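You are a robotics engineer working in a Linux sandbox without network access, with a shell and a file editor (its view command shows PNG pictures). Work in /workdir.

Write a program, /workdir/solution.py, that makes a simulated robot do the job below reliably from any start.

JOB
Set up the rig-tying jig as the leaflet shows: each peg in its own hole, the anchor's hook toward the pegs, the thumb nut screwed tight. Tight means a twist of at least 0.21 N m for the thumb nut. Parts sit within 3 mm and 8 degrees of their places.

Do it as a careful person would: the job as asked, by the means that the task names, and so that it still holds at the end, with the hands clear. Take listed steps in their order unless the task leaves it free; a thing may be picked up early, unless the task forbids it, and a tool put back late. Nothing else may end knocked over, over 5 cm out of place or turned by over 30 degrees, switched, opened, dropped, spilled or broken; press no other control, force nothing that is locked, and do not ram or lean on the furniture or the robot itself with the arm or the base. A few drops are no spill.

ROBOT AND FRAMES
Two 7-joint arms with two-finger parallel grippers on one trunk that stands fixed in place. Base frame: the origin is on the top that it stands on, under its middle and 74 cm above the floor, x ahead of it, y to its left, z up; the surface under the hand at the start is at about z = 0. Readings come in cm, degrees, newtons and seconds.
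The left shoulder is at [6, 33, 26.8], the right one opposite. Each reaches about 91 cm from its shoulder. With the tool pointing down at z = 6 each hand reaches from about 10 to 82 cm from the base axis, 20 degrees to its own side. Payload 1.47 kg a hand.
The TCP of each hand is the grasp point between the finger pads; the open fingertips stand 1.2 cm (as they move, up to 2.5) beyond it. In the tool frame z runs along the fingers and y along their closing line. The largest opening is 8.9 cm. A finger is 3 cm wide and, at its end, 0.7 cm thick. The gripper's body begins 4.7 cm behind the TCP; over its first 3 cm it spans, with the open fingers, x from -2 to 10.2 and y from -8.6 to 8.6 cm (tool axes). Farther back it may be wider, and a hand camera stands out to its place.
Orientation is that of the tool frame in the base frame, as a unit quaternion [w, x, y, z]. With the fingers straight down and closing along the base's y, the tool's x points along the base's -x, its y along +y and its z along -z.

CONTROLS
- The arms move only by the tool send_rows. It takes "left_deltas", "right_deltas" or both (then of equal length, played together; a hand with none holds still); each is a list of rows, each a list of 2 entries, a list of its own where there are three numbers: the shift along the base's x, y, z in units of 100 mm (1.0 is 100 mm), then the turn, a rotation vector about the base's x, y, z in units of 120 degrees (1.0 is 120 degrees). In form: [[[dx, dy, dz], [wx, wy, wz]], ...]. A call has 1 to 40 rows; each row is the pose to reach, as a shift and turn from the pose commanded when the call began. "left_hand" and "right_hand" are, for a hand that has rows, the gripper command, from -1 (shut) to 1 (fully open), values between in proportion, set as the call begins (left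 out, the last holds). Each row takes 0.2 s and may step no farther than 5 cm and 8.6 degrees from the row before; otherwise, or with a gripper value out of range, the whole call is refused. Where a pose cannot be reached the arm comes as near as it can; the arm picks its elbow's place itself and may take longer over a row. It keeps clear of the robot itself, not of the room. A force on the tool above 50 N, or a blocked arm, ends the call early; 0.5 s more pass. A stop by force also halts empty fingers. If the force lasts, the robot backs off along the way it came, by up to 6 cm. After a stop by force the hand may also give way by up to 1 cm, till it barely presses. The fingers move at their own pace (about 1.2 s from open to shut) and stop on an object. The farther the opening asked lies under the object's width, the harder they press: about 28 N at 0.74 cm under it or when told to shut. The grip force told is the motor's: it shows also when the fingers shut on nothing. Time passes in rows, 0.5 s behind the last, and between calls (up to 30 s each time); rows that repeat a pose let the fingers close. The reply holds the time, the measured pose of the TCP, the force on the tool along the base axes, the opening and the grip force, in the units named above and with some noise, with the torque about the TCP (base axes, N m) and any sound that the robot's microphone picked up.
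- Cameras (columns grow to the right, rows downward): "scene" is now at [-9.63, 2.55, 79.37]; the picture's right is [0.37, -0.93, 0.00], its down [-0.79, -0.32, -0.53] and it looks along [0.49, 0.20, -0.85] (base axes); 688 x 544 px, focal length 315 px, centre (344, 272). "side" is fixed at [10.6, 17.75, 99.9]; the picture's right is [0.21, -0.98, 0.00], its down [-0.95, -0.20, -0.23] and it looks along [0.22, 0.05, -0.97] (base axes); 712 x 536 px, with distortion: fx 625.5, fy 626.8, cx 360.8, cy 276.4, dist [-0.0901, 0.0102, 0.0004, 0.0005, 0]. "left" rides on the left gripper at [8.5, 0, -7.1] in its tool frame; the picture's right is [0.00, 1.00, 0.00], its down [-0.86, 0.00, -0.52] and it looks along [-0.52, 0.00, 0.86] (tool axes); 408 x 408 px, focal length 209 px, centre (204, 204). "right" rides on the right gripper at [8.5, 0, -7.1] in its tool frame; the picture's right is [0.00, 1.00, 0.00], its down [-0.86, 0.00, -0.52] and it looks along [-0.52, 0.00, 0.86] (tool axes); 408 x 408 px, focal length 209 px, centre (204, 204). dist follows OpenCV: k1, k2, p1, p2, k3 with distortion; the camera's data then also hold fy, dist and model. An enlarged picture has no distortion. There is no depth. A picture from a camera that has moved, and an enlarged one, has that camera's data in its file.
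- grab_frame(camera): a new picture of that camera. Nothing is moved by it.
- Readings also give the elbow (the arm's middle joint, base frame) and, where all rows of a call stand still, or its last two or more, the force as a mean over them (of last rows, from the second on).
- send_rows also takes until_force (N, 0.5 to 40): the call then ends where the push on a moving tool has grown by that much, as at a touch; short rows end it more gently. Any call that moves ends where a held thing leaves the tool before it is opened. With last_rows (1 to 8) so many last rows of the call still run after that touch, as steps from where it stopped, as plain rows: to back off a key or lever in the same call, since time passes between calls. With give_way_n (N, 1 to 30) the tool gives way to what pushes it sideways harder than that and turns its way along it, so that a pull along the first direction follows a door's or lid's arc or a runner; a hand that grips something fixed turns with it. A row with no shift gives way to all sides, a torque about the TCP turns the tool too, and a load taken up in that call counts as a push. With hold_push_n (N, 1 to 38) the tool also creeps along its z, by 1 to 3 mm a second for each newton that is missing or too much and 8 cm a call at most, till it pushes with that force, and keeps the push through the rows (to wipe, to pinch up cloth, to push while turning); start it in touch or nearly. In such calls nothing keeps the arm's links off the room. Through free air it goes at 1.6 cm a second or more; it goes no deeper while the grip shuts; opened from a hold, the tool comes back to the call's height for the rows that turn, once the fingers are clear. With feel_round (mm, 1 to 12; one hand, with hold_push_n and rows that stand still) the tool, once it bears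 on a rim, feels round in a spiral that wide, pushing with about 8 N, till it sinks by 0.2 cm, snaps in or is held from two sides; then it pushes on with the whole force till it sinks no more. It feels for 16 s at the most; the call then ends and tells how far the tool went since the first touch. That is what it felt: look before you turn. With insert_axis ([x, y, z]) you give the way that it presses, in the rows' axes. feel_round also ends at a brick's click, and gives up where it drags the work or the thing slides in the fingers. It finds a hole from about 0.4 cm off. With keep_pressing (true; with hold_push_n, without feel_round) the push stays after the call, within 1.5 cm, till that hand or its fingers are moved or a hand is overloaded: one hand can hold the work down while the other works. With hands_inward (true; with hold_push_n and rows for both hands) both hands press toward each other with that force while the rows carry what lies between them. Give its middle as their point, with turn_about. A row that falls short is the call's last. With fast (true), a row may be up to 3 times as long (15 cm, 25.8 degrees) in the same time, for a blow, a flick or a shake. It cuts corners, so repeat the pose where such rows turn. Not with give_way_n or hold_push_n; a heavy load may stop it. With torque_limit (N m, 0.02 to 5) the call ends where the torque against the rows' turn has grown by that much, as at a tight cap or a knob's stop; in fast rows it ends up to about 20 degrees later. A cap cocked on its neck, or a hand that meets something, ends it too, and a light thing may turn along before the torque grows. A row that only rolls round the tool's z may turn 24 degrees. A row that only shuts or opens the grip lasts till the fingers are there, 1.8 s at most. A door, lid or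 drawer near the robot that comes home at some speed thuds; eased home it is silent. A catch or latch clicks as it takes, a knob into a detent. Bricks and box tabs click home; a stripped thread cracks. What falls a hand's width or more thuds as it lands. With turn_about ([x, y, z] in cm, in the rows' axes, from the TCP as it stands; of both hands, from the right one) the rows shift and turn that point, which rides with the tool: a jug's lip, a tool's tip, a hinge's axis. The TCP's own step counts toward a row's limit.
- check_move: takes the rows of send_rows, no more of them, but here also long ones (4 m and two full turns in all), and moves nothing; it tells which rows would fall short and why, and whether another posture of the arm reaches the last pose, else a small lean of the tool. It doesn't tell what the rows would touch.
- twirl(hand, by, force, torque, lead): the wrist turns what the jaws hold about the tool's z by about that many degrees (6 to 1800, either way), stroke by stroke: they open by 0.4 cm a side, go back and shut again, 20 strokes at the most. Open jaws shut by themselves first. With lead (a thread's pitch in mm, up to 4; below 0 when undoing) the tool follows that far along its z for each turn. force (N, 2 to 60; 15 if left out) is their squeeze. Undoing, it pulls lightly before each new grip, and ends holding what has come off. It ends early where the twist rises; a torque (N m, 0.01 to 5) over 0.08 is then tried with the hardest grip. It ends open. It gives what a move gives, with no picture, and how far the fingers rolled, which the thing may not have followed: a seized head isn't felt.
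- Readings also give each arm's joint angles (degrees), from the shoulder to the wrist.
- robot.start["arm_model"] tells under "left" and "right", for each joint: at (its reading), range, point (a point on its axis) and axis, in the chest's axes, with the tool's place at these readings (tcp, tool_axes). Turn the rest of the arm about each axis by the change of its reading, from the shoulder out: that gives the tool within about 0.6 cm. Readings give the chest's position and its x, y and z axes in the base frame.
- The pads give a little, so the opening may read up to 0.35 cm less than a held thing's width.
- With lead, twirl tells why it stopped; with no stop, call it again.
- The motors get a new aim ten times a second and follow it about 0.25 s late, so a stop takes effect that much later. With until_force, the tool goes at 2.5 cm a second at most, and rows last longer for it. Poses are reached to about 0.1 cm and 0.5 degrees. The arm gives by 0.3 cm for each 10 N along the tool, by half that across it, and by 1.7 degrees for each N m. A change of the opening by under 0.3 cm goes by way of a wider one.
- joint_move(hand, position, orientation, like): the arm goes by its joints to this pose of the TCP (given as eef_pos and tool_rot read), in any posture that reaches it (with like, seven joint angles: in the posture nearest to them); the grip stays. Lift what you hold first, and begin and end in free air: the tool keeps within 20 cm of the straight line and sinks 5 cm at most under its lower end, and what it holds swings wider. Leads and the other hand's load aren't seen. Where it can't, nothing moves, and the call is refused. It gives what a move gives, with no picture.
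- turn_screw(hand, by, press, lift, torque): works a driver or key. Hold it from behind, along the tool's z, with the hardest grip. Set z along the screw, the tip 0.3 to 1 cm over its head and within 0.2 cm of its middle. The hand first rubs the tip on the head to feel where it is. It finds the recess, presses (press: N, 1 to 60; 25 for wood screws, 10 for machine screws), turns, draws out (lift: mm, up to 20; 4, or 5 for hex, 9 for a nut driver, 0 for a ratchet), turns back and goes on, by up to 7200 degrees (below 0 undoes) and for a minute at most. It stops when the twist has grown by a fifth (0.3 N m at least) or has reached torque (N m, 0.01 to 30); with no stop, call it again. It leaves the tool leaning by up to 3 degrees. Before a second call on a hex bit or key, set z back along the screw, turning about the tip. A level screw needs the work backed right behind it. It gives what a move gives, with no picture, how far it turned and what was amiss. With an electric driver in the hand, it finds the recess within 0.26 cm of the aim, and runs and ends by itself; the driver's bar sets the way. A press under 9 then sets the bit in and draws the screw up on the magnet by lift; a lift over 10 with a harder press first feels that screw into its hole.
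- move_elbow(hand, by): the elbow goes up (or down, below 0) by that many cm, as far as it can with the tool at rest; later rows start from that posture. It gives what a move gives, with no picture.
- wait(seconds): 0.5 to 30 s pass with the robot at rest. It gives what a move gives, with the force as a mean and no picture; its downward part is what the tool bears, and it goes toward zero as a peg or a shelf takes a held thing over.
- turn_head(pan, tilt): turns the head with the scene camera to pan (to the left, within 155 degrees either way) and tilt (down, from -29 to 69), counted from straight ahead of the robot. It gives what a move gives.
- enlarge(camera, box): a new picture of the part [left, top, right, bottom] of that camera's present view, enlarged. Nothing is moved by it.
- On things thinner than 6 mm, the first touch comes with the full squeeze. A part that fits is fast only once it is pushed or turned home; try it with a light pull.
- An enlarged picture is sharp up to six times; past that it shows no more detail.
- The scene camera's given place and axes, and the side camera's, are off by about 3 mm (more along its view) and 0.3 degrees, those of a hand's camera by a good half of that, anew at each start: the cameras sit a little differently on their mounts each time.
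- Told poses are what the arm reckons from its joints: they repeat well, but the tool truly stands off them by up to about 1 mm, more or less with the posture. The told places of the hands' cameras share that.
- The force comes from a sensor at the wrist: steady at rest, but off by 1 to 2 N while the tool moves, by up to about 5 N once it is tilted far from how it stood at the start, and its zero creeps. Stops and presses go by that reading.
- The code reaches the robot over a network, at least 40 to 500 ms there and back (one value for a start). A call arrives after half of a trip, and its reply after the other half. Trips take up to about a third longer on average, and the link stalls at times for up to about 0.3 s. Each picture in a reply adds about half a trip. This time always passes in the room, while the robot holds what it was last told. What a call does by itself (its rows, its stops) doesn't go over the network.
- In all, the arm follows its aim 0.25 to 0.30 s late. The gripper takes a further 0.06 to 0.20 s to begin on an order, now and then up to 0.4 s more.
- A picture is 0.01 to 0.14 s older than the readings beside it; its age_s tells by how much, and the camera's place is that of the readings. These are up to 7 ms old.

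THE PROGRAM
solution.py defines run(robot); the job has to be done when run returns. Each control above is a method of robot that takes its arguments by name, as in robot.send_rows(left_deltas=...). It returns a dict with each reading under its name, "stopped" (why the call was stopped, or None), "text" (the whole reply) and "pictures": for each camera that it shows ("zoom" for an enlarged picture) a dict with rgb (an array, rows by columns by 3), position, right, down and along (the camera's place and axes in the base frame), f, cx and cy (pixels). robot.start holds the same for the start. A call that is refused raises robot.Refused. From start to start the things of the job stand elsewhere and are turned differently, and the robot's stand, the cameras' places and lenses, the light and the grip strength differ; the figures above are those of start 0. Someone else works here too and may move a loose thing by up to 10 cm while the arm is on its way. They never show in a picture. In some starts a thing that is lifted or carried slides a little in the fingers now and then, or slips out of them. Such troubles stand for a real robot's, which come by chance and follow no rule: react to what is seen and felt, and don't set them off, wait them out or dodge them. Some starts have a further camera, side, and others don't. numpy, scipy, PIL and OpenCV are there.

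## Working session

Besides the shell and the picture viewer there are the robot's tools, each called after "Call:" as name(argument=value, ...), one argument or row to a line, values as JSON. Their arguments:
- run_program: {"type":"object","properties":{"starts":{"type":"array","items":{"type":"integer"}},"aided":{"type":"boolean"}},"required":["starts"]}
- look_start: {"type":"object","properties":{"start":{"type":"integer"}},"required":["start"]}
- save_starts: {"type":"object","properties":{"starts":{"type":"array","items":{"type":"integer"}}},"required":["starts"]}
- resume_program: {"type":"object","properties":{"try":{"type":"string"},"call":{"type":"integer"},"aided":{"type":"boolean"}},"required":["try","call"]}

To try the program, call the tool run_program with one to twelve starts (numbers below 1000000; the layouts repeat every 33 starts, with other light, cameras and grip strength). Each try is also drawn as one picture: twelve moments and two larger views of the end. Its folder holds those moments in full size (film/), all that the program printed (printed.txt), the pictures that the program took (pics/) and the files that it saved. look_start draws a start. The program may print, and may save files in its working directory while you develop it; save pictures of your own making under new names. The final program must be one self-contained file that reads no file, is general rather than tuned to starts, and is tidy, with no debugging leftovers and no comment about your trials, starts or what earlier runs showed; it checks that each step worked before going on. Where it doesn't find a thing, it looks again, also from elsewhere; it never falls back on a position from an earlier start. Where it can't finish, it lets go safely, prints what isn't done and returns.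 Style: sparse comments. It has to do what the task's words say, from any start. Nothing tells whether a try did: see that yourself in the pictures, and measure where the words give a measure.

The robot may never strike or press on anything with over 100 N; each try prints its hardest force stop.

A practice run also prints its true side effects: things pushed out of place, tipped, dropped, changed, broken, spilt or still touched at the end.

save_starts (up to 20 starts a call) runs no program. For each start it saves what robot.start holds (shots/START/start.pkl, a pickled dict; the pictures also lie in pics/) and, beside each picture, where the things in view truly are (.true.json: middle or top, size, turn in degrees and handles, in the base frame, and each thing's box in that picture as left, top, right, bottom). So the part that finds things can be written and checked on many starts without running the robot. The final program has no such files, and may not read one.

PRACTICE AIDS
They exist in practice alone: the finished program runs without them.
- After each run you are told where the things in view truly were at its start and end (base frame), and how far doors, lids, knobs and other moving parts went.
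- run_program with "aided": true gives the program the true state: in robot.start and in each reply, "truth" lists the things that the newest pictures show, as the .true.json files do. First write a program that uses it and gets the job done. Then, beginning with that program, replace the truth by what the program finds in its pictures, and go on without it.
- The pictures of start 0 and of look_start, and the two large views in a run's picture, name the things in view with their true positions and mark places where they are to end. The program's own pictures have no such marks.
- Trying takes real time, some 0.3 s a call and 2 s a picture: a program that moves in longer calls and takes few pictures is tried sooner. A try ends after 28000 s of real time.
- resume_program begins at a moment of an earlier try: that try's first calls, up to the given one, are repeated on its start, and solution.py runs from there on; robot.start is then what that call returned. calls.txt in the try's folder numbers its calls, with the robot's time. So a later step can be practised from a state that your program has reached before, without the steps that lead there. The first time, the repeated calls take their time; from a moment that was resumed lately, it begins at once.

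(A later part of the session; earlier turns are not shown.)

```bash
cd /workdir && cat src/d_rig.py src/e_see.py
```

```text
# ---------------------------------------------------------------- moving

PARKED = np.array([70.0, -15, -160, 105, 0, 60, 0])
EASY = np.array([40.0, 0, 0, 100, 0, 75, 0])
TRAVEL_HEIGHT = 9.2
NO_LOAD = np.zeros((0, 4))


class Rig:
    """The robot with its newest readings; one hand works while the other is parked."""

    def __init__(self, robot, bench):
        self.robot, self.bench, self.now = robot, bench, robot.start
        self.arms = {hand: Arm(robot.start, hand) for hand in HANDS}
        self.parked = {hand: np.vstack(arm.body(PARKED)) for hand, arm in self.arms.items()}
        self.posts = np.vstack([MAST[:5]] + [arm.shape[0] for arm in self.arms.values()])
        self.load = {hand: NO_LOAD for hand in HANDS}
        self.refused = {hand: [] for hand in HANDS}
        self.chance = np.random.default_rng(0)

    def call(self, name, **arguments):
        try:
            reply = getattr(self.robot, name)(**arguments)
        except self.robot.Refused as refusal:
            raise Impasse(f"{name} was refused ({refusal})") from None
        if "left_eef_pos" in reply:
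            self.now = reply
        if "left the tool" in (reply.get("stopped") or ""):
            raise Trouble("a part slipped out of the fingers")
        return reply

    def pose(self, hand):
        pose = shift(*self.now[f"{hand}_eef_pos"])
        pose[:3, :3] = Rotation.from_quat(np.roll(self.now[f"{hand}_tool_rot"], -1)).as_matrix()
        return pose

    def joints(self, hand):
        return np.array(self.now[f"{hand}_joint angles"], float)

    def opening(self, hand):
        return self.now[f"{hand}_grip_width"]

    def squeezing(self, hand):
        return self.now[f"{hand}_finger_force"] > 2.5

    def rows(self, hand, pose, step):
        here = self.pose(hand)
        way, spin = pose[:3, 3] - here[:3, 3], turn_between(here, pose)
        count = int(min(max(np.linalg.norm(way) / step, np.linalg.norm(spin) / 5) + 1, 38))
        return [[(way * share / 10).tolist(), (spin * share / 120).tolist()] for share in np.arange(1, count + 1) / count]

    def can_slide(self, hand, pose):
        return "short" not in self.call("check_move", **{f"{hand}_deltas": self.rows(hand, pose, 2.0)})["text"]

    def slide(self, hand, pose, step=2.0, **options):
        """Moves the tool in a straight line; tells whether it got there."""
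        rows = self.rows(hand, pose, step)
        reply = self.call("send_rows", **{f"{hand}_deltas": rows + rows[-1:]}, **options)
        return not reply["stopped"] and np.linalg.norm(self.pose(hand)[:3, 3] - pose[:3, 3]) < 0.3

    def settle(self, hand, pose, times):
        for _ in range(times):
            if (apart(self.pose(hand), pose) > [0.05, 0.5]).any():
                self.slide(hand, pose, step=0.2)

    def stay(self, hand, rows=2, **options):
        return self.call("send_rows", **{f"{hand}_deltas": [[[0, 0, 0], [0, 0, 0]]] * rows}, **options)

    def set_opening(self, hand, width):
        self.stay(hand, 1, **{f"{hand}_hand": float(np.clip(2 * width / FULL_OPENING - 1, -1, 1))})

    def hover(self, hand, pose, load=None):
        """The pose above this one from which the hand may travel."""
        group = carry_balls(pose, np.vstack([HAND_BALLS, self.load[hand] if load is None else load]))
        return shift(z=max(TRAVEL_HEIGHT - (group[:, 2] - group[:, 3]).min(), 0)) @ pose

    def rise(self, hand):
        for ahead in (0.0, 1.0, 3.0):
            here = self.pose(hand)
            above = self.hover(hand, here)
            if above[2, 3] < here[2, 3] + 0.5 or self.slide(hand, shift(x=ahead) @ above):
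                return
        raise Trouble(f"the {hand} hand could not be lifted")

    def robot_gap(self, hand, body, other):
        moving = np.concatenate(body[2:], -2)
        return np.min([self.arms[hand].own_gap(body), ball_gap(moving, other), ball_gap(moving, MAST) + 2.5], 0)

    def postures(self, hand, pose, near, least=0.3):
        """The usable joint angles for a pose, and their costs."""
        arm = self.arms[hand]
        found = arm.postures(pose)
        for refused in self.refused[hand]:
            found = found[np.abs(found - refused).max(1) > 20]
        if len(found) == 0:
            return found, np.zeros(0)
        body = arm.body(found)
        gap = self.robot_gap(hand, body, self.parked[other_hand(hand)])
        clear = solid_gap(np.concatenate(body[2:7], -2), self.bench.room())
        cost = (np.abs(found - near) @ [3, 3, 3, 3, 2, 2, 1.5] + np.abs(found - EASY) @ [0, 0, 4, 0, 2, 0, 0]) / 1000
        cost += np.maximum(25 - arm.slack(found), 0) ** 2 / 150 + np.maximum(25 - found[:, 3], 0) / 10
        cost += 0.6 * np.maximum(5 - gap, 0) + 2.5 * np.maximum(2.5 - gap, 0) + 0.5 * np.maximum(3 - clear, 0)
        usable = (gap > least) & (clear > -1)
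        return found[usable], cost[usable]

    def roomy_posture(self, hand, pose, near):
        found, cost = self.postures(hand, pose, near, least=3.8)
        return SimpleNamespace(joints=found[cost.argmin()], cost=cost.min()) if len(found) else None

    def gaps(self, hand, joints):
        """Gaps to the robot and to the room at each of these postures."""
        arm, other = self.arms[hand], other_hand(hand)
        body = arm.body(joints)
        moving = np.concatenate(body[2:] + [carry_balls(arm.pose(joints), self.load[hand])], -2)
        return np.stack([self.robot_gap(hand, body, np.vstack(self.arms[other].body(self.joints(other)))),
                         solid_gap(moving, self.bench.room())], -1)

    def route(self, hand, goal, direct):
        """Postures that lead to the goal by straight moves of the joints."""
        start, arm = self.joints(hand), self.arms[hand]
        needed = np.minimum(self.gaps(hand, np.array([start, goal])).min(0) - 0.4, [3.0, 0.8])

        def free(a, b):
            return (self.gaps(hand, np.linspace(a, b, int(np.abs(a - b).max() / 6) + 3)) >= needed).all()

        if direct and free(start, goal):
            return [goal]
        for spread in (8, 15, 25, 40, 60):
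            stops = start + self.chance.uniform(0.1, 0.9, (150, 1)) * (goal - start)
            stops += self.chance.normal(0, spread, (150, 7))
            stops = stops[(arm.slack(stops) > 8) & (self.gaps(hand, stops) > [3.5, 2.5]).all(1)]
            stops = stops[np.argsort(np.linalg.norm(stops - start, axis=1) + np.linalg.norm(stops - goal, axis=1))][:25]
            firsts, lasts = [], []
            for stop in stops:
                first, last = free(start, stop), free(stop, goal)
                if first and last:
                    return [stop, goal]
                firsts, lasts = firsts + [stop] * int(first), lasts + [stop] * int(last)
            for first, last in itertools.product(firsts[:5], lasts[:5]):
                if free(first, last):
                    return [first, last, goal]
        raise Impasse(f"no way was found for the {hand} arm")

    def swing(self, hand, joints, pose=None):
        """One straight move of the joints, in pieces where the tool's path bends much."""
        path = self.arms[hand].pose(np.linspace(self.joints(hand), joints, 9))
        points = path[:, :3, 3]
        bend = np.linalg.norm(points - np.linspace(points[0], points[-1], 9), axis=1).max()
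        if bend > 14 or points[:, 2].min() < points[[0, -1], 2].min() - 3.5:
            self.swing(hand, (self.joints(hand) + joints) / 2)
            return self.swing(hand, joints, pose)
        pose = path[-1] if pose is None else pose
        reply = self.call("joint_move", hand=hand, position=pose[:3, 3].tolist(), like=joints.tolist(),
                          orientation=np.roll(Rotation.from_matrix(pose[:3, :3]).as_quat(), 1).tolist())
        if np.linalg.norm(self.pose(hand)[:3, 3] - pose[:3, 3]) > 2:
            raise Trouble(f"the {hand} arm was held up ({reply['stopped']})")

    def travel(self, hand, joints, pose=None):
        """Tells whether the arm got there; a posture to which no way is found is avoided from then on."""
        self.rise(hand)
        if self.opening(hand) > 3.7 and not self.squeezing(hand):
            self.set_opening(hand, 3.0)
        for attempt in range(3):
            try:
                *stops, goal = self.route(hand, joints, direct=attempt == 0)
                for stop in stops:
                    self.swing(hand, stop)
                self.swing(hand, goal, pose)
                return True
            except Impasse:
                if self.gaps(hand, self.joints(hand))[0] < 3.5 and self.pose(hand)[0, 3] < 35:
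                    self.slide(hand, shift(3, 0, 1) @ self.pose(hand))
        self.refused[hand].append(joints)
        return False

    def body(self):
        return np.vstack([MAST] + [group for hand, arm in self.arms.items() for group in arm.body(self.joints(hand))])

    def is_parked(self, hand):
        return np.abs(self.joints(hand) - PARKED).max() < 20

    def park(self, hand):
        if not (self.is_parked(hand) or self.travel(hand, PARKED) or self.travel(hand, PARKED)):
            raise Trouble(f"the {hand} arm could not be parked")

    def park_both(self):
        for hand in sorted(HANDS, key=lambda hand: self.pose(hand)[2, 3], reverse=True):
            self.park(hand)

    def go(self, hand, pose, joints):
        self.park(other_hand(hand))
        return self.travel(hand, joints, pose)


def other_hand(hand):
    return HANDS[1 - HANDS.index(hand)]


# ---------------------------------------------------------------- pictures

FAINT = 0.025


def ramp(values, low, high):
    return np.clip((values - low) / (high - low), 0, 1)


def blur(image, sigma):
    return cv2.GaussianBlur(image, (0, 0), sigma)


def sample(image, pixels):
    pixels = pixels.astype(np.float32)
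    return cv2.remap(image, pixels[..., 0], pixels[..., 1], cv2.INTER_LINEAR, borderMode=cv2.BORDER_REPLICATE)


def paint_map(rgb, paint):
    """How much each pixel looks like this paint, from 0 to 1."""
    hue, rich, bright = cv2.split(cv2.cvtColor(rgb.astype(np.float32) / 255, cv2.COLOR_RGB2HSV))
    if paint == "black":
        return ramp(bright, 0.42, 0.3) * ramp(rich * bright, 0.1, 0.06)
    if paint in ("steel", "white"):
        return ramp(bright, 0.22, 0.32) * ramp(rich, 0.26, 0.17)
    middle, spread, least = {"red": (0, 14, 0.45), "yellow": (51, 11, 0.55), "blue": (222, 22, 0.4),
                             "brass": (47, 16, 0.56), "green": (152, 25, 0.35)}[paint]
    return ramp(np.abs(wrap(hue - middle)), spread + 6, spread - 2) * ramp(rich, least - 0.05, least + 0.08) * ramp(bright, 0.08, 0.16)


class View:
    """A picture with its camera's pose (x to the right, y down, z ahead)."""

    def __init__(self, rgb, pose, focal, centre, valid=None):
        self.rgb, self.pose, self.focal, self.centre = rgb, pose, focal, np.array(centre, float)
        self.valid = np.ones(rgb.shape[:2], np.uint8) if valid is None else valid
        self.size = np.array(rgb.shape[1::-1])

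    @classmethod
    def of(cls, picture, mount=np.eye(4)):
        pose = frame(picture["position"], picture["along"], picture["right"]) @ mount
        return cls(picture["rgb"], pose, picture["f"], (picture["cx"] - 0.5, picture["cy"] - 0.5))

    def remounted(self, mount):
        view = copy.copy(self)
        view.pose = self.pose @ mount
        return view

    @property
    def eye(self):
        return self.pose[:3, 3]

    @property
    def lens(self):
        return np.array([[self.focal, 0, self.centre[0]], [0, self.focal, self.centre[1]], [0, 0, 1]])

    @cached_property
    def slopes(self):
        """The colours' slopes along the rows and the columns, as shares of the brightness around."""
        image = blur(self.rgb.astype(np.float32), 0.7)
        light = blur(image.max(-1), 5)[..., None] + 25
        return [cv2.Sobel(image, -1, *order) / (8 * light) for order in ((1, 0), (0, 1))]

    def pixels(self, points):
        local = (points - self.eye) @ self.pose[:3, :3]
        return self.centre + self.focal * local[..., :2] / np.maximum(local[..., 2:], 0.01)

    def scale(self, points):
        """Pixels to a cm at these points."""
        return self.focal / np.maximum((points - self.eye) @ self.pose[:3, 2], 0.01)

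    def shows(self, pixels):
        at = np.clip(np.round(pixels), 0, self.size - 1).astype(int)
        return (np.abs(at - pixels) < 1).all(-1) & (self.valid[at[..., 1], at[..., 0]] > 0)

    def rays(self, pixels):
        flat = (pixels - self.centre) / self.focal
        return flat @ self.pose[:3, :2].T + self.pose[:3, 2]

    def on_level(self, pixels, z):
        rays = self.rays(pixels)
        return self.eye + rays * ((z - self.eye[2]) / np.minimum(rays[..., 2], -1e-3))[..., None]

    def around(self, point, reach, scale):
        """The view straight at a point, at so many pixels to a cm."""
        half = int(reach * scale)
        pose = frame(self.eye, point - self.eye, self.pose[:3, 0])
        near = View(np.zeros((2 * half + 1,) * 2), pose, scale * np.linalg.norm(point - self.eye), (half, half))
        warp = near.lens @ pose[:3, :3].T @ self.pose[:3, :3] @ inverse(self.lens)
        shrink = self.scale(point) / scale
        low, high = (np.clip(self.pixels(point) + side * (2 * half * shrink + 9), 0, self.size).astype(int) for side in (-1, 1))
        if (high - low).min() < 2:
            raise Trouble("that place is out of the picture")
        part = np.s_[low[1]:high[1], low[0]:high[0]]
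        warp = warp @ [[1, 0, low[0]], [0, 1, low[1]], [0, 0, 1]]
        rgb = blur(self.rgb[part], 0.4 * shrink) if shrink > 1.3 else self.rgb[part]
        near.rgb = cv2.warpPerspective(rgb, warp, tuple(near.size), borderMode=cv2.BORDER_REPLICATE)
        near.valid = cv2.warpPerspective(self.valid[part], warp, tuple(near.size), flags=cv2.INTER_NEAREST)
        return near

    def standing_out(self, paint, scale):
        """Where a paint shows more than it does in the surroundings."""
        shown = paint_map(self.rgb, paint) * self.valid
        small = cv2.resize(shown, None, fx=2 / scale, fy=2 / scale, interpolation=cv2.INTER_AREA)
        return shown - cv2.resize(blur(small, 6), tuple(self.size)) * (paint != "green")

    def edges_near(self, pixels, normals, reach):
        """For each pixel, how far along its normal the likeliest edge lies, and how clear that is."""
        steps = np.arange(-np.ceil(reach) - 0.5, np.ceil(reach) + 1, 0.5)
        along_x, along_y = (sample(slope, pixels[:, None] + steps[:, None] * normals[:, None]) for slope in self.slopes)
        nx, ny = normals.T[..., None, None]
        across = np.linalg.norm(along_x * nx + along_y * ny, axis=-1)
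        strength = np.maximum(across - np.linalg.norm(along_x * ny - along_y * nx, axis=-1), 0)[:, 1:-1]
        before, at, after = across[:, :-2], across[:, 1:-1], across[:, 2:]
        clear = (at >= before) * (at > after) * strength ** 2 / (strength ** 2 + FAINT ** 2 / 3)
        offsets = steps[1:-1] + 0.25 * np.clip((after - before) / np.maximum(2 * at - before - after, 1e-9), -1, 1)
< truncated lines 317-330 >
...()):
    """Pairs a shape's visible edge points with the picture's edges within reach (cm)."""
    points, pixels, normals, length = shape.outline(pose, view, cover)
    shown = length > 0.02
    if shown.sum() < 8:
        raise Trouble("too little is in view")
    points, pixels, normals, length = points[shown], pixels[shown], normals[shown], length[shown]
    scale = view.scale(carry(pose, points))
    reach = max(reach * np.median(scale), 1.2)
    offsets, clear = view.edges_near(pixels, normals, reach)
    trust = clear / (1 + (2 * offsets / reach) ** 2) ** 2
    weight = np.sqrt(trust * length / max(length.sum() / 14, 1)) / (0.025 * scale + 0.3)
    on_edge = clear * np.exp(-(offsets / (0.05 * scale + 0.6)) ** 2)
    return SimpleNamespace(points=points, normals=normals, found=pixels + offsets[:, None] * normals, weight=weight,
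                           share=on_edge @ length / length.sum(), length=length.sum())


def misses(view, pose, pairs):
    return np.sum((view.pixels(carry(pose, pairs.points)) - pairs.found) * pairs.normals, -1) * pairs.weight


def fit(view, shape, pose, belief, cover=(), reaches=(0.3, 0.22, 0.15, 0.1, 0.08)):
    """Draws a shape onto the picture's edges; belief(pose) gives further residuals."""
    for reach in reaches:
        pairs, about = match(view, shape, pose, reach, cover), pose[:3, 3]

        def residuals(step):
            trial = nudge(pose, step, about)
            return np.append(misses(view, trial, pairs), belief(trial))

        pose = nudge(pose, solve(residuals, 6), about)
    return pose


def staying(pose, point, axes, spread):
    """The belief that a pose is near this one: spread holds cm along the axes, then degrees about them."""
    def belief(trial):
        return np.append((carry(trial, point) - carry(pose, point)) @ axes, turn_between(pose, trial) @ axes) / spread
    return belief


def slide_over(view, kind, poses, point, reach, cover=()):
    """Slides the part, in each of the poses, over the picture; gives the best score and the pixel of its middle for each."""
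    scale = 8
    slack = int(reach * scale)
    spread = np.linalg.norm(np.cross(carry(poses, kind.middle) - point, unit(point - view.eye)), axis=-1).max()
    near = view.around(point, kind.radius * 1.15 + spread + reach + 0.3, scale)
    gx, gy = near.slopes
    power = np.sum(gx * gx + gy * gy, -1) + FAINT ** 2
    maps = [np.sum(gx * gx - gy * gy, -1) / power * near.valid, np.sum(2 * gx * gy, -1) / power * near.valid]
    _, pixels, normals, length = kind.outline(poses, near, cover)
    terms = [(pixels, length * (normals[..., 0] ** 2 - normals[..., 1] ** 2)), (pixels, length * 2 * normals.prod(-1))]
    for paint in kind.faces:
        maps.append(near.standing_out(paint, scale) - 0.4)
        terms.append(kind.patches(paint, poses, near, cover))
    side, width = 2 * slack + 1, near.size[0] - 2 * slack
    scores = -0.3 * length.sum(-1, keepdims=True)
    for image, (pixels, weights) in zip(maps, terms):
        which, spot = np.nonzero(weights)
        at = np.clip(np.round(pixels[which, spot]).astype(int) - slack, 0, width - 1)
        cells, cell = np.unique(at @ [1, width], return_inverse=True)
        stencils = csr_matrix((weights[which, spot].astype(np.float32), (which, cell)), (len(poses), len(cells)))
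        windows = sliding_window_view(image.astype(np.float32), (side, side))[np.divmod(cells, width)]
        scores = scores + stencils @ windows.reshape(len(cells), side ** 2)
    steps = np.column_stack(np.divmod(scores.argmax(1), side)[::-1]) - slack
    return scores.max(1), view.pixels(near.eye + near.rays(near.pixels(carry(poses, kind.middle)) + steps))


def judge(near, kind, pose, cover=()):
    """How well a part in this pose explains the picture: a score, and the shares of its edges and paint that show."""
    pairs = match(near, kind, pose, 0.1, cover)
    scale = near.scale(carry(pose, kind.middle))
    shown = total = 0.0
    for paint in kind.faces:
        pixels, area = kind.patches(paint, pose, near, cover)
        shown, total = shown + sample(near.standing_out(paint, scale), pixels[None])[0] @ area, total + area.sum()
    return SimpleNamespace(kind=kind, pose=pose, score=(pairs.share - 0.3) * pairs.length + shown - 0.4 * total,
                           edges=pairs.share, paint=shown / max(total, 0.1), close=False)


def close_up(view, kind, point):
    return view.around(point, kind.radius + 2.5, min(view.scale(point), 30))


def likeness(kind, a, b):
    """The angle between poses, leaving out the turns that the part doesn't show."""
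    if kind.round:
        angle = angle_between(a[..., :3, 2], b[:3, 2])
        return np.minimum(angle, 180 - angle) if kind.reversible else angle
    traces = [np.sum(a[..., :3, :3] * (b @ twin)[:3, :3], (-1, -2)) for twin in kind.twins]
    return np.degrees(np.arccos(np.clip((np.max(traces, 0) - 1) / 2, -1, 1)))


def best_few(kind, poses, scores, count, apart):
    chosen, scores = [], scores.copy()
    while len(chosen) < count and scores.max() > -np.inf:
        chosen.append(scores.argmax())
        scores[likeness(kind, poses, poses[chosen[-1]]) < apart] = -np.inf
    return chosen


def rested(view, kind, turns, pixels, level):
    """The part in these attitudes, lying on a level with its middle seen at these pixels."""
    poses = turns.copy()
    poses[:, :3, 3] = -poses[:, :3, :3] @ kind.middle
    poses[:, :3, 3] += view.on_level(pixels, level - kind.lowest(poses))
    return poses


def identify(view, bench, kind, pixel, reach=1.5, cover=()):
    """The likeliest way for a part of this kind to lie near a pixel."""
    ground = view.on_level(pixel, kind.height / 2 + bench.height(view.on_level(pixel, 2.0)))
    ring = ground + np.vstack([turn(Z, np.arange(0, 360, 30))[:, :3, 0] * r for r in (0, 1.5, kind.radius + 0.7)])
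    levels = np.unique(bench.height(ring))
    yaws = turn(Z, np.arange(0, 360, 10))
    turns = np.vstack([yaws[:1 if kind.round and abs(rest[2, 2]) > 0.9 else None] @ rest for rest in kind.rests])
    level = bench.height(ground)
    scores, pixels = slide_over(view, kind, rested(view, kind, turns, pixel, level), ground, reach, cover)
    few = best_few(kind, turns, scores, 4, 25)
    trials = [(turns[i], pixels[i], z, 0.4) for i in few for z in levels]
    leans = np.array([turn(axis, angle) for axis in yaws[::3, :3, 0] for angle in (12, 25)])
    leaning = np.vstack([leans @ turns[i] for i in few[:3]])
    poses = rested(view, kind, leaning, np.repeat(pixels[few[:3]], len(leans), 0), levels[0])
    scores, pixels = slide_over(view, kind, poses, carry(poses[0], kind.middle), 0.6, cover)
    trials += [(leaning[i], pixels[i], z, 8.0) for i in best_few(kind, leaning, scores, 2, 25) for z in levels[:2]]
    near, supports, found = close_up(view, kind, carry(poses[0], kind.middle)), bench.supports(), []
    for attitude, pixel, level, freedom in trials:
        pose = rested(view, kind, attitude[None], pixel, level)[0]
        if bench.height(carry(pose, kind.middle)) > level + 0.1 and freedom < 1:
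            continue
        still = staying(pose, kind.middle, np.eye(3), [2, 2, 9, freedom, freedom, 30])
        try:
            pose = fit(near, kind, pose, lambda trial: np.append(still(trial), (kind.lowest(trial) - level) / 0.03), cover)
            found.append(judge(near, kind, pose, cover))
        except Trouble:
            continue
        rim, middle = carry(pose, kind.edge), carry(pose, kind.middle)
        buried = -min(distance(solid, rim).min() for solid in supports)
        afloat = level - bench.height(middle + np.vstack([np.eye(3), -np.eye(3)]) * 0.25).max()
        doubt = max(buried - 0.2, 0) + (afloat > 0.1) * 0.3 + (freedom > 1) * (0.06 if len(levels) > 1 else 0.15)
        found[-1].score -= doubt * abs(found[-1].score)
    if not found:
        raise Trouble("too little is in view")
    return max(found, key=lambda sighting: sighting.score)


def plausible(sighting):
    return sighting.edges > 0.5 and sighting.paint > 0.35 and sighting.score > 3


def in_hand(view, kind, tool, grip, cover, lifted):
    """How a part sits in the fingers: at its former height until it is lifted, then perhaps slid down or swung."""
    pose, middle = tool @ grip, carry(tool @ grip, kind.middle)
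    near, pads = close_up(view, kind, middle), carry(tool, 1.8 * Z)
    depth = unit(middle - view.eye) if lifted else Z
    axes = frame(0 * Z, depth, np.cross(tool[:3, 1], depth))[:3, :3]
    sinking = -axes[2, 0]

    def likeliest(steps, angles, spread):
        belief, found = staying(pose, carry(inverse(pose), pads), axes, spread), []
        for step, angle in itertools.product(steps, angles):
            start = shift(*axes[:, 0] * step) @ turn(tool[:3, 1], angle, pads) @ pose
            found.append(judge(near, kind, fit(near, kind, start, belief, cover), cover))
        return max(found, key=lambda sighting: sighting.edges - 0.015 * np.linalg.norm(belief(sighting.pose)) ** 2)

    if lifted:
        seen = likeliest(sinking * np.array([0, 0.4, 0.8, 1.2, -0.4]), [0], [0.5, 0.05, 0.05, 0.4, 0.5, 0.4])
    else:
        seen = likeliest([0, 0.3, -0.3], [0], [0.3, 0.2, 0.02, 1.5, 0.7, 1.5])
    if seen.edges < 0.5:
        swung = likeliest([0, 0.4, -0.4, 0.8 * sinking], range(-40, 41, 8), [0.5, 0.15, 0.2, 3, 20, 3])
        seen = swung if swung.score > 1.3 * max(seen.score, 3) else seen
    # One picture hardly shows depth: a shift across the view is put down to sliding downward.
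    shown = (carry(seen.pose @ inverse(pose), pads) - pads) @ axes[:, 0]
    seen.pose = shift(*-depth * depth[2] * shown * sinking / (sinking ** 2 + 0.05)) @ seen.pose
    return seen


def glimpse_jig(view):
    """The jig's rough pose: a white plate on a green board, in the picture laid flat."""
    cell, low = 0.5, np.array([-10.0, -75])
    grid = np.stack(np.meshgrid(np.arange(180), np.arange(300)), -1) * cell + low
    pixels = view.pixels(np.dstack([grid, np.full(grid.shape[:2], PLATE_TOP)]))
    rgb = sample(view.rgb, pixels) * view.shows(pixels)[..., None]
    white, green = paint_map(rgb, "white"), paint_map(rgb, "green")
    patch = np.stack(np.meshgrid(*[np.arange(-84, 85) * cell] * 2, [0.0]), -1)[:, :, 0]
    best = (-np.inf, None)
    for yaw in range(0, 360, 3):
        local = patch @ turn(Z, yaw)[:3, :3]
        plate, board, rack = (distance(solid, local + Z * solid.pose[2, 3]) < 0 for solid in (PLATE, BOARD, RACK))
        mat = board & ~plate & ~rack
        score = (cv2.filter2D(white - green, -1, plate / plate.sum(), borderType=cv2.BORDER_CONSTANT)
                 + cv2.filter2D(green, -1, mat / mat.sum(), borderType=cv2.BORDER_CONSTANT))
        if score.max() > best[0]:
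            best = score.max(), shift(*grid.reshape(-1, 2)[score.argmax()]) @ turn(Z, yaw)
    if best[0] < 1.0:
        raise Trouble("the jig was not found")
    return best[1]


def fit_jig(view, jig, reach, yaws=(0,), cover=(), spread=(3, 3, 0.5, 0.4, 0.4, 5)):
    """The jig's pose as this view has it, and the share of its edges that were found."""
    poses = jig @ turn(Z, np.array(yaws, float))
    scores, pixels = slide_over(view, JIG, poses, carry(jig, JIG.middle), reach, cover)
    pose = shift(*(view.on_level(pixels[scores.argmax()], JIG.middle[2]) - carry(jig, JIG.middle))) @ poses[scores.argmax()]
    pose = fit(view, JIG, pose, staying(jig, JIG.middle, np.eye(3), spread), cover)
    return pose, match(view, JIG, pose, 0.1, cover).share


def calibrate(views, covers, jig, camera_spread, jig_spread):
    """How a camera sits on its mount and where the jig is, from views of the jig."""
    mount, seen = np.eye(4), [fit_jig(view, jig, 1.5, np.arange(-2, 2.1, 0.5), cover) for view, cover in zip(views, covers)]
    if min(share for _, share in seen) < 0.4:
        raise Trouble("the jig does not show clearly")
    pairs = [match(view, JIG, pose, 0.12, cover) for view, cover, (pose, _) in zip(views, covers, seen)]
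    beliefs = staying(mount, 0 * Z, np.eye(3), camera_spread), staying(jig, JIG.middle, np.eye(3), jig_spread)
    for _ in range(3):
        def residuals(step):
            trial_mount, trial_jig = nudge(mount, step[:6], 0 * Z), nudge(jig, step[6:], jig[:3, 3])
            return np.concatenate([misses(view.remounted(trial_mount), trial_jig, pair) for view, pair in zip(views, pairs)]
                                  + [beliefs[0](trial_mount), beliefs[1](trial_jig)])

        step = solve(residuals, 12)
        mount, jig = nudge(mount, step[:6], 0 * Z), nudge(jig, step[6:], jig[:3, 3])
        pairs = [match(view.remounted(mount), JIG, jig, 0.12, cover) for view, cover in zip(views, covers)]
    return mount, jig


def read_plan(view):
    """Which colour of peg the leaflet's drawing from above shows in which hole; None if it isn't in view."""
    grey = blur(view.rgb.mean(-1).astype(np.float32), 1.0)
    corners = np.float32([[-1, 1], [1, 1], [1, -1], [-1, -1]] * PLATE.half[:2])
    ring = turn(Z, np.arange(0, 360, 30))[:, :2, 0]
    maps = {paint: paint_map(view.rgb, paint) for paint in (*PEGS, "green")}
    for limit in range(60, 250, 6):
        mask = cv2.morphologyEx((grey < limit).astype(np.uint8), cv2.MORPH_OPEN, np.ones((7, 7)))
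        for contour in cv2.findContours(mask, cv2.RETR_LIST, cv2.CHAIN_APPROX_SIMPLE)[0]:
            quad = cv2.approxPolyDP(contour, 0.02 * cv2.arcLength(contour, True), True)[:, 0].astype(np.float32)
            if len(quad) != 4 or cv2.contourArea(quad) < 2500:
                continue
            quad = quad if cv2.contourArea(quad, oriented=True) > 0 else quad[::-1]
            for first in range(4):
                warp = cv2.getPerspectiveTransform(corners, np.roll(quad, first, 0))

                def mean(image, places, radius):
                    pixels = cv2.perspectiveTransform(np.array(places)[:, None] + radius * ring, warp)
                    return sample(image, pixels).mean(1)

                plan = {hole: colour for colour in PEGS for hole, share in zip(HOLES, mean(maps[colour], HOLES, 0.25)) if share > 0.5}
                dark = mean(grey, HOLES, 0.15) < 0.8 * mean(grey, HOLES, 1.2)
                if plan and all(hole in plan or dot for hole, dot in zip(HOLES, dark)) and mean(maps["green"], [(SPINDLE_X, 0)], 1.9) > 0.3:
                    return plan
    return None


def seeds(view, bench, paint, scale=6):
    """Pixels where a paint stands out, the clearest first."""
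    shrink = min(scale / np.median(view.scale(view.on_level(view.size * [[0.5, 0.5]], 2.0))), 1)
    cue = cv2.resize(view.standing_out(paint, scale / shrink), None, fx=shrink, fy=shrink, interpolation=cv2.INTER_AREA)
    cue = blur(cue, 0.45 * scale)
    peaks = (cue == cv2.dilate(cue, np.ones((2 * scale + 1,) * 2))) & (cue > {"brass": 0.07, "black": 0.45}.get(paint, 0.3))
    pixels = (np.argwhere(peaks)[np.argsort(-cue[peaks]), ::-1] + 0.5) / shrink - 0.5
    return pixels[bench.within(view.on_level(pixels, 2.0))]
```

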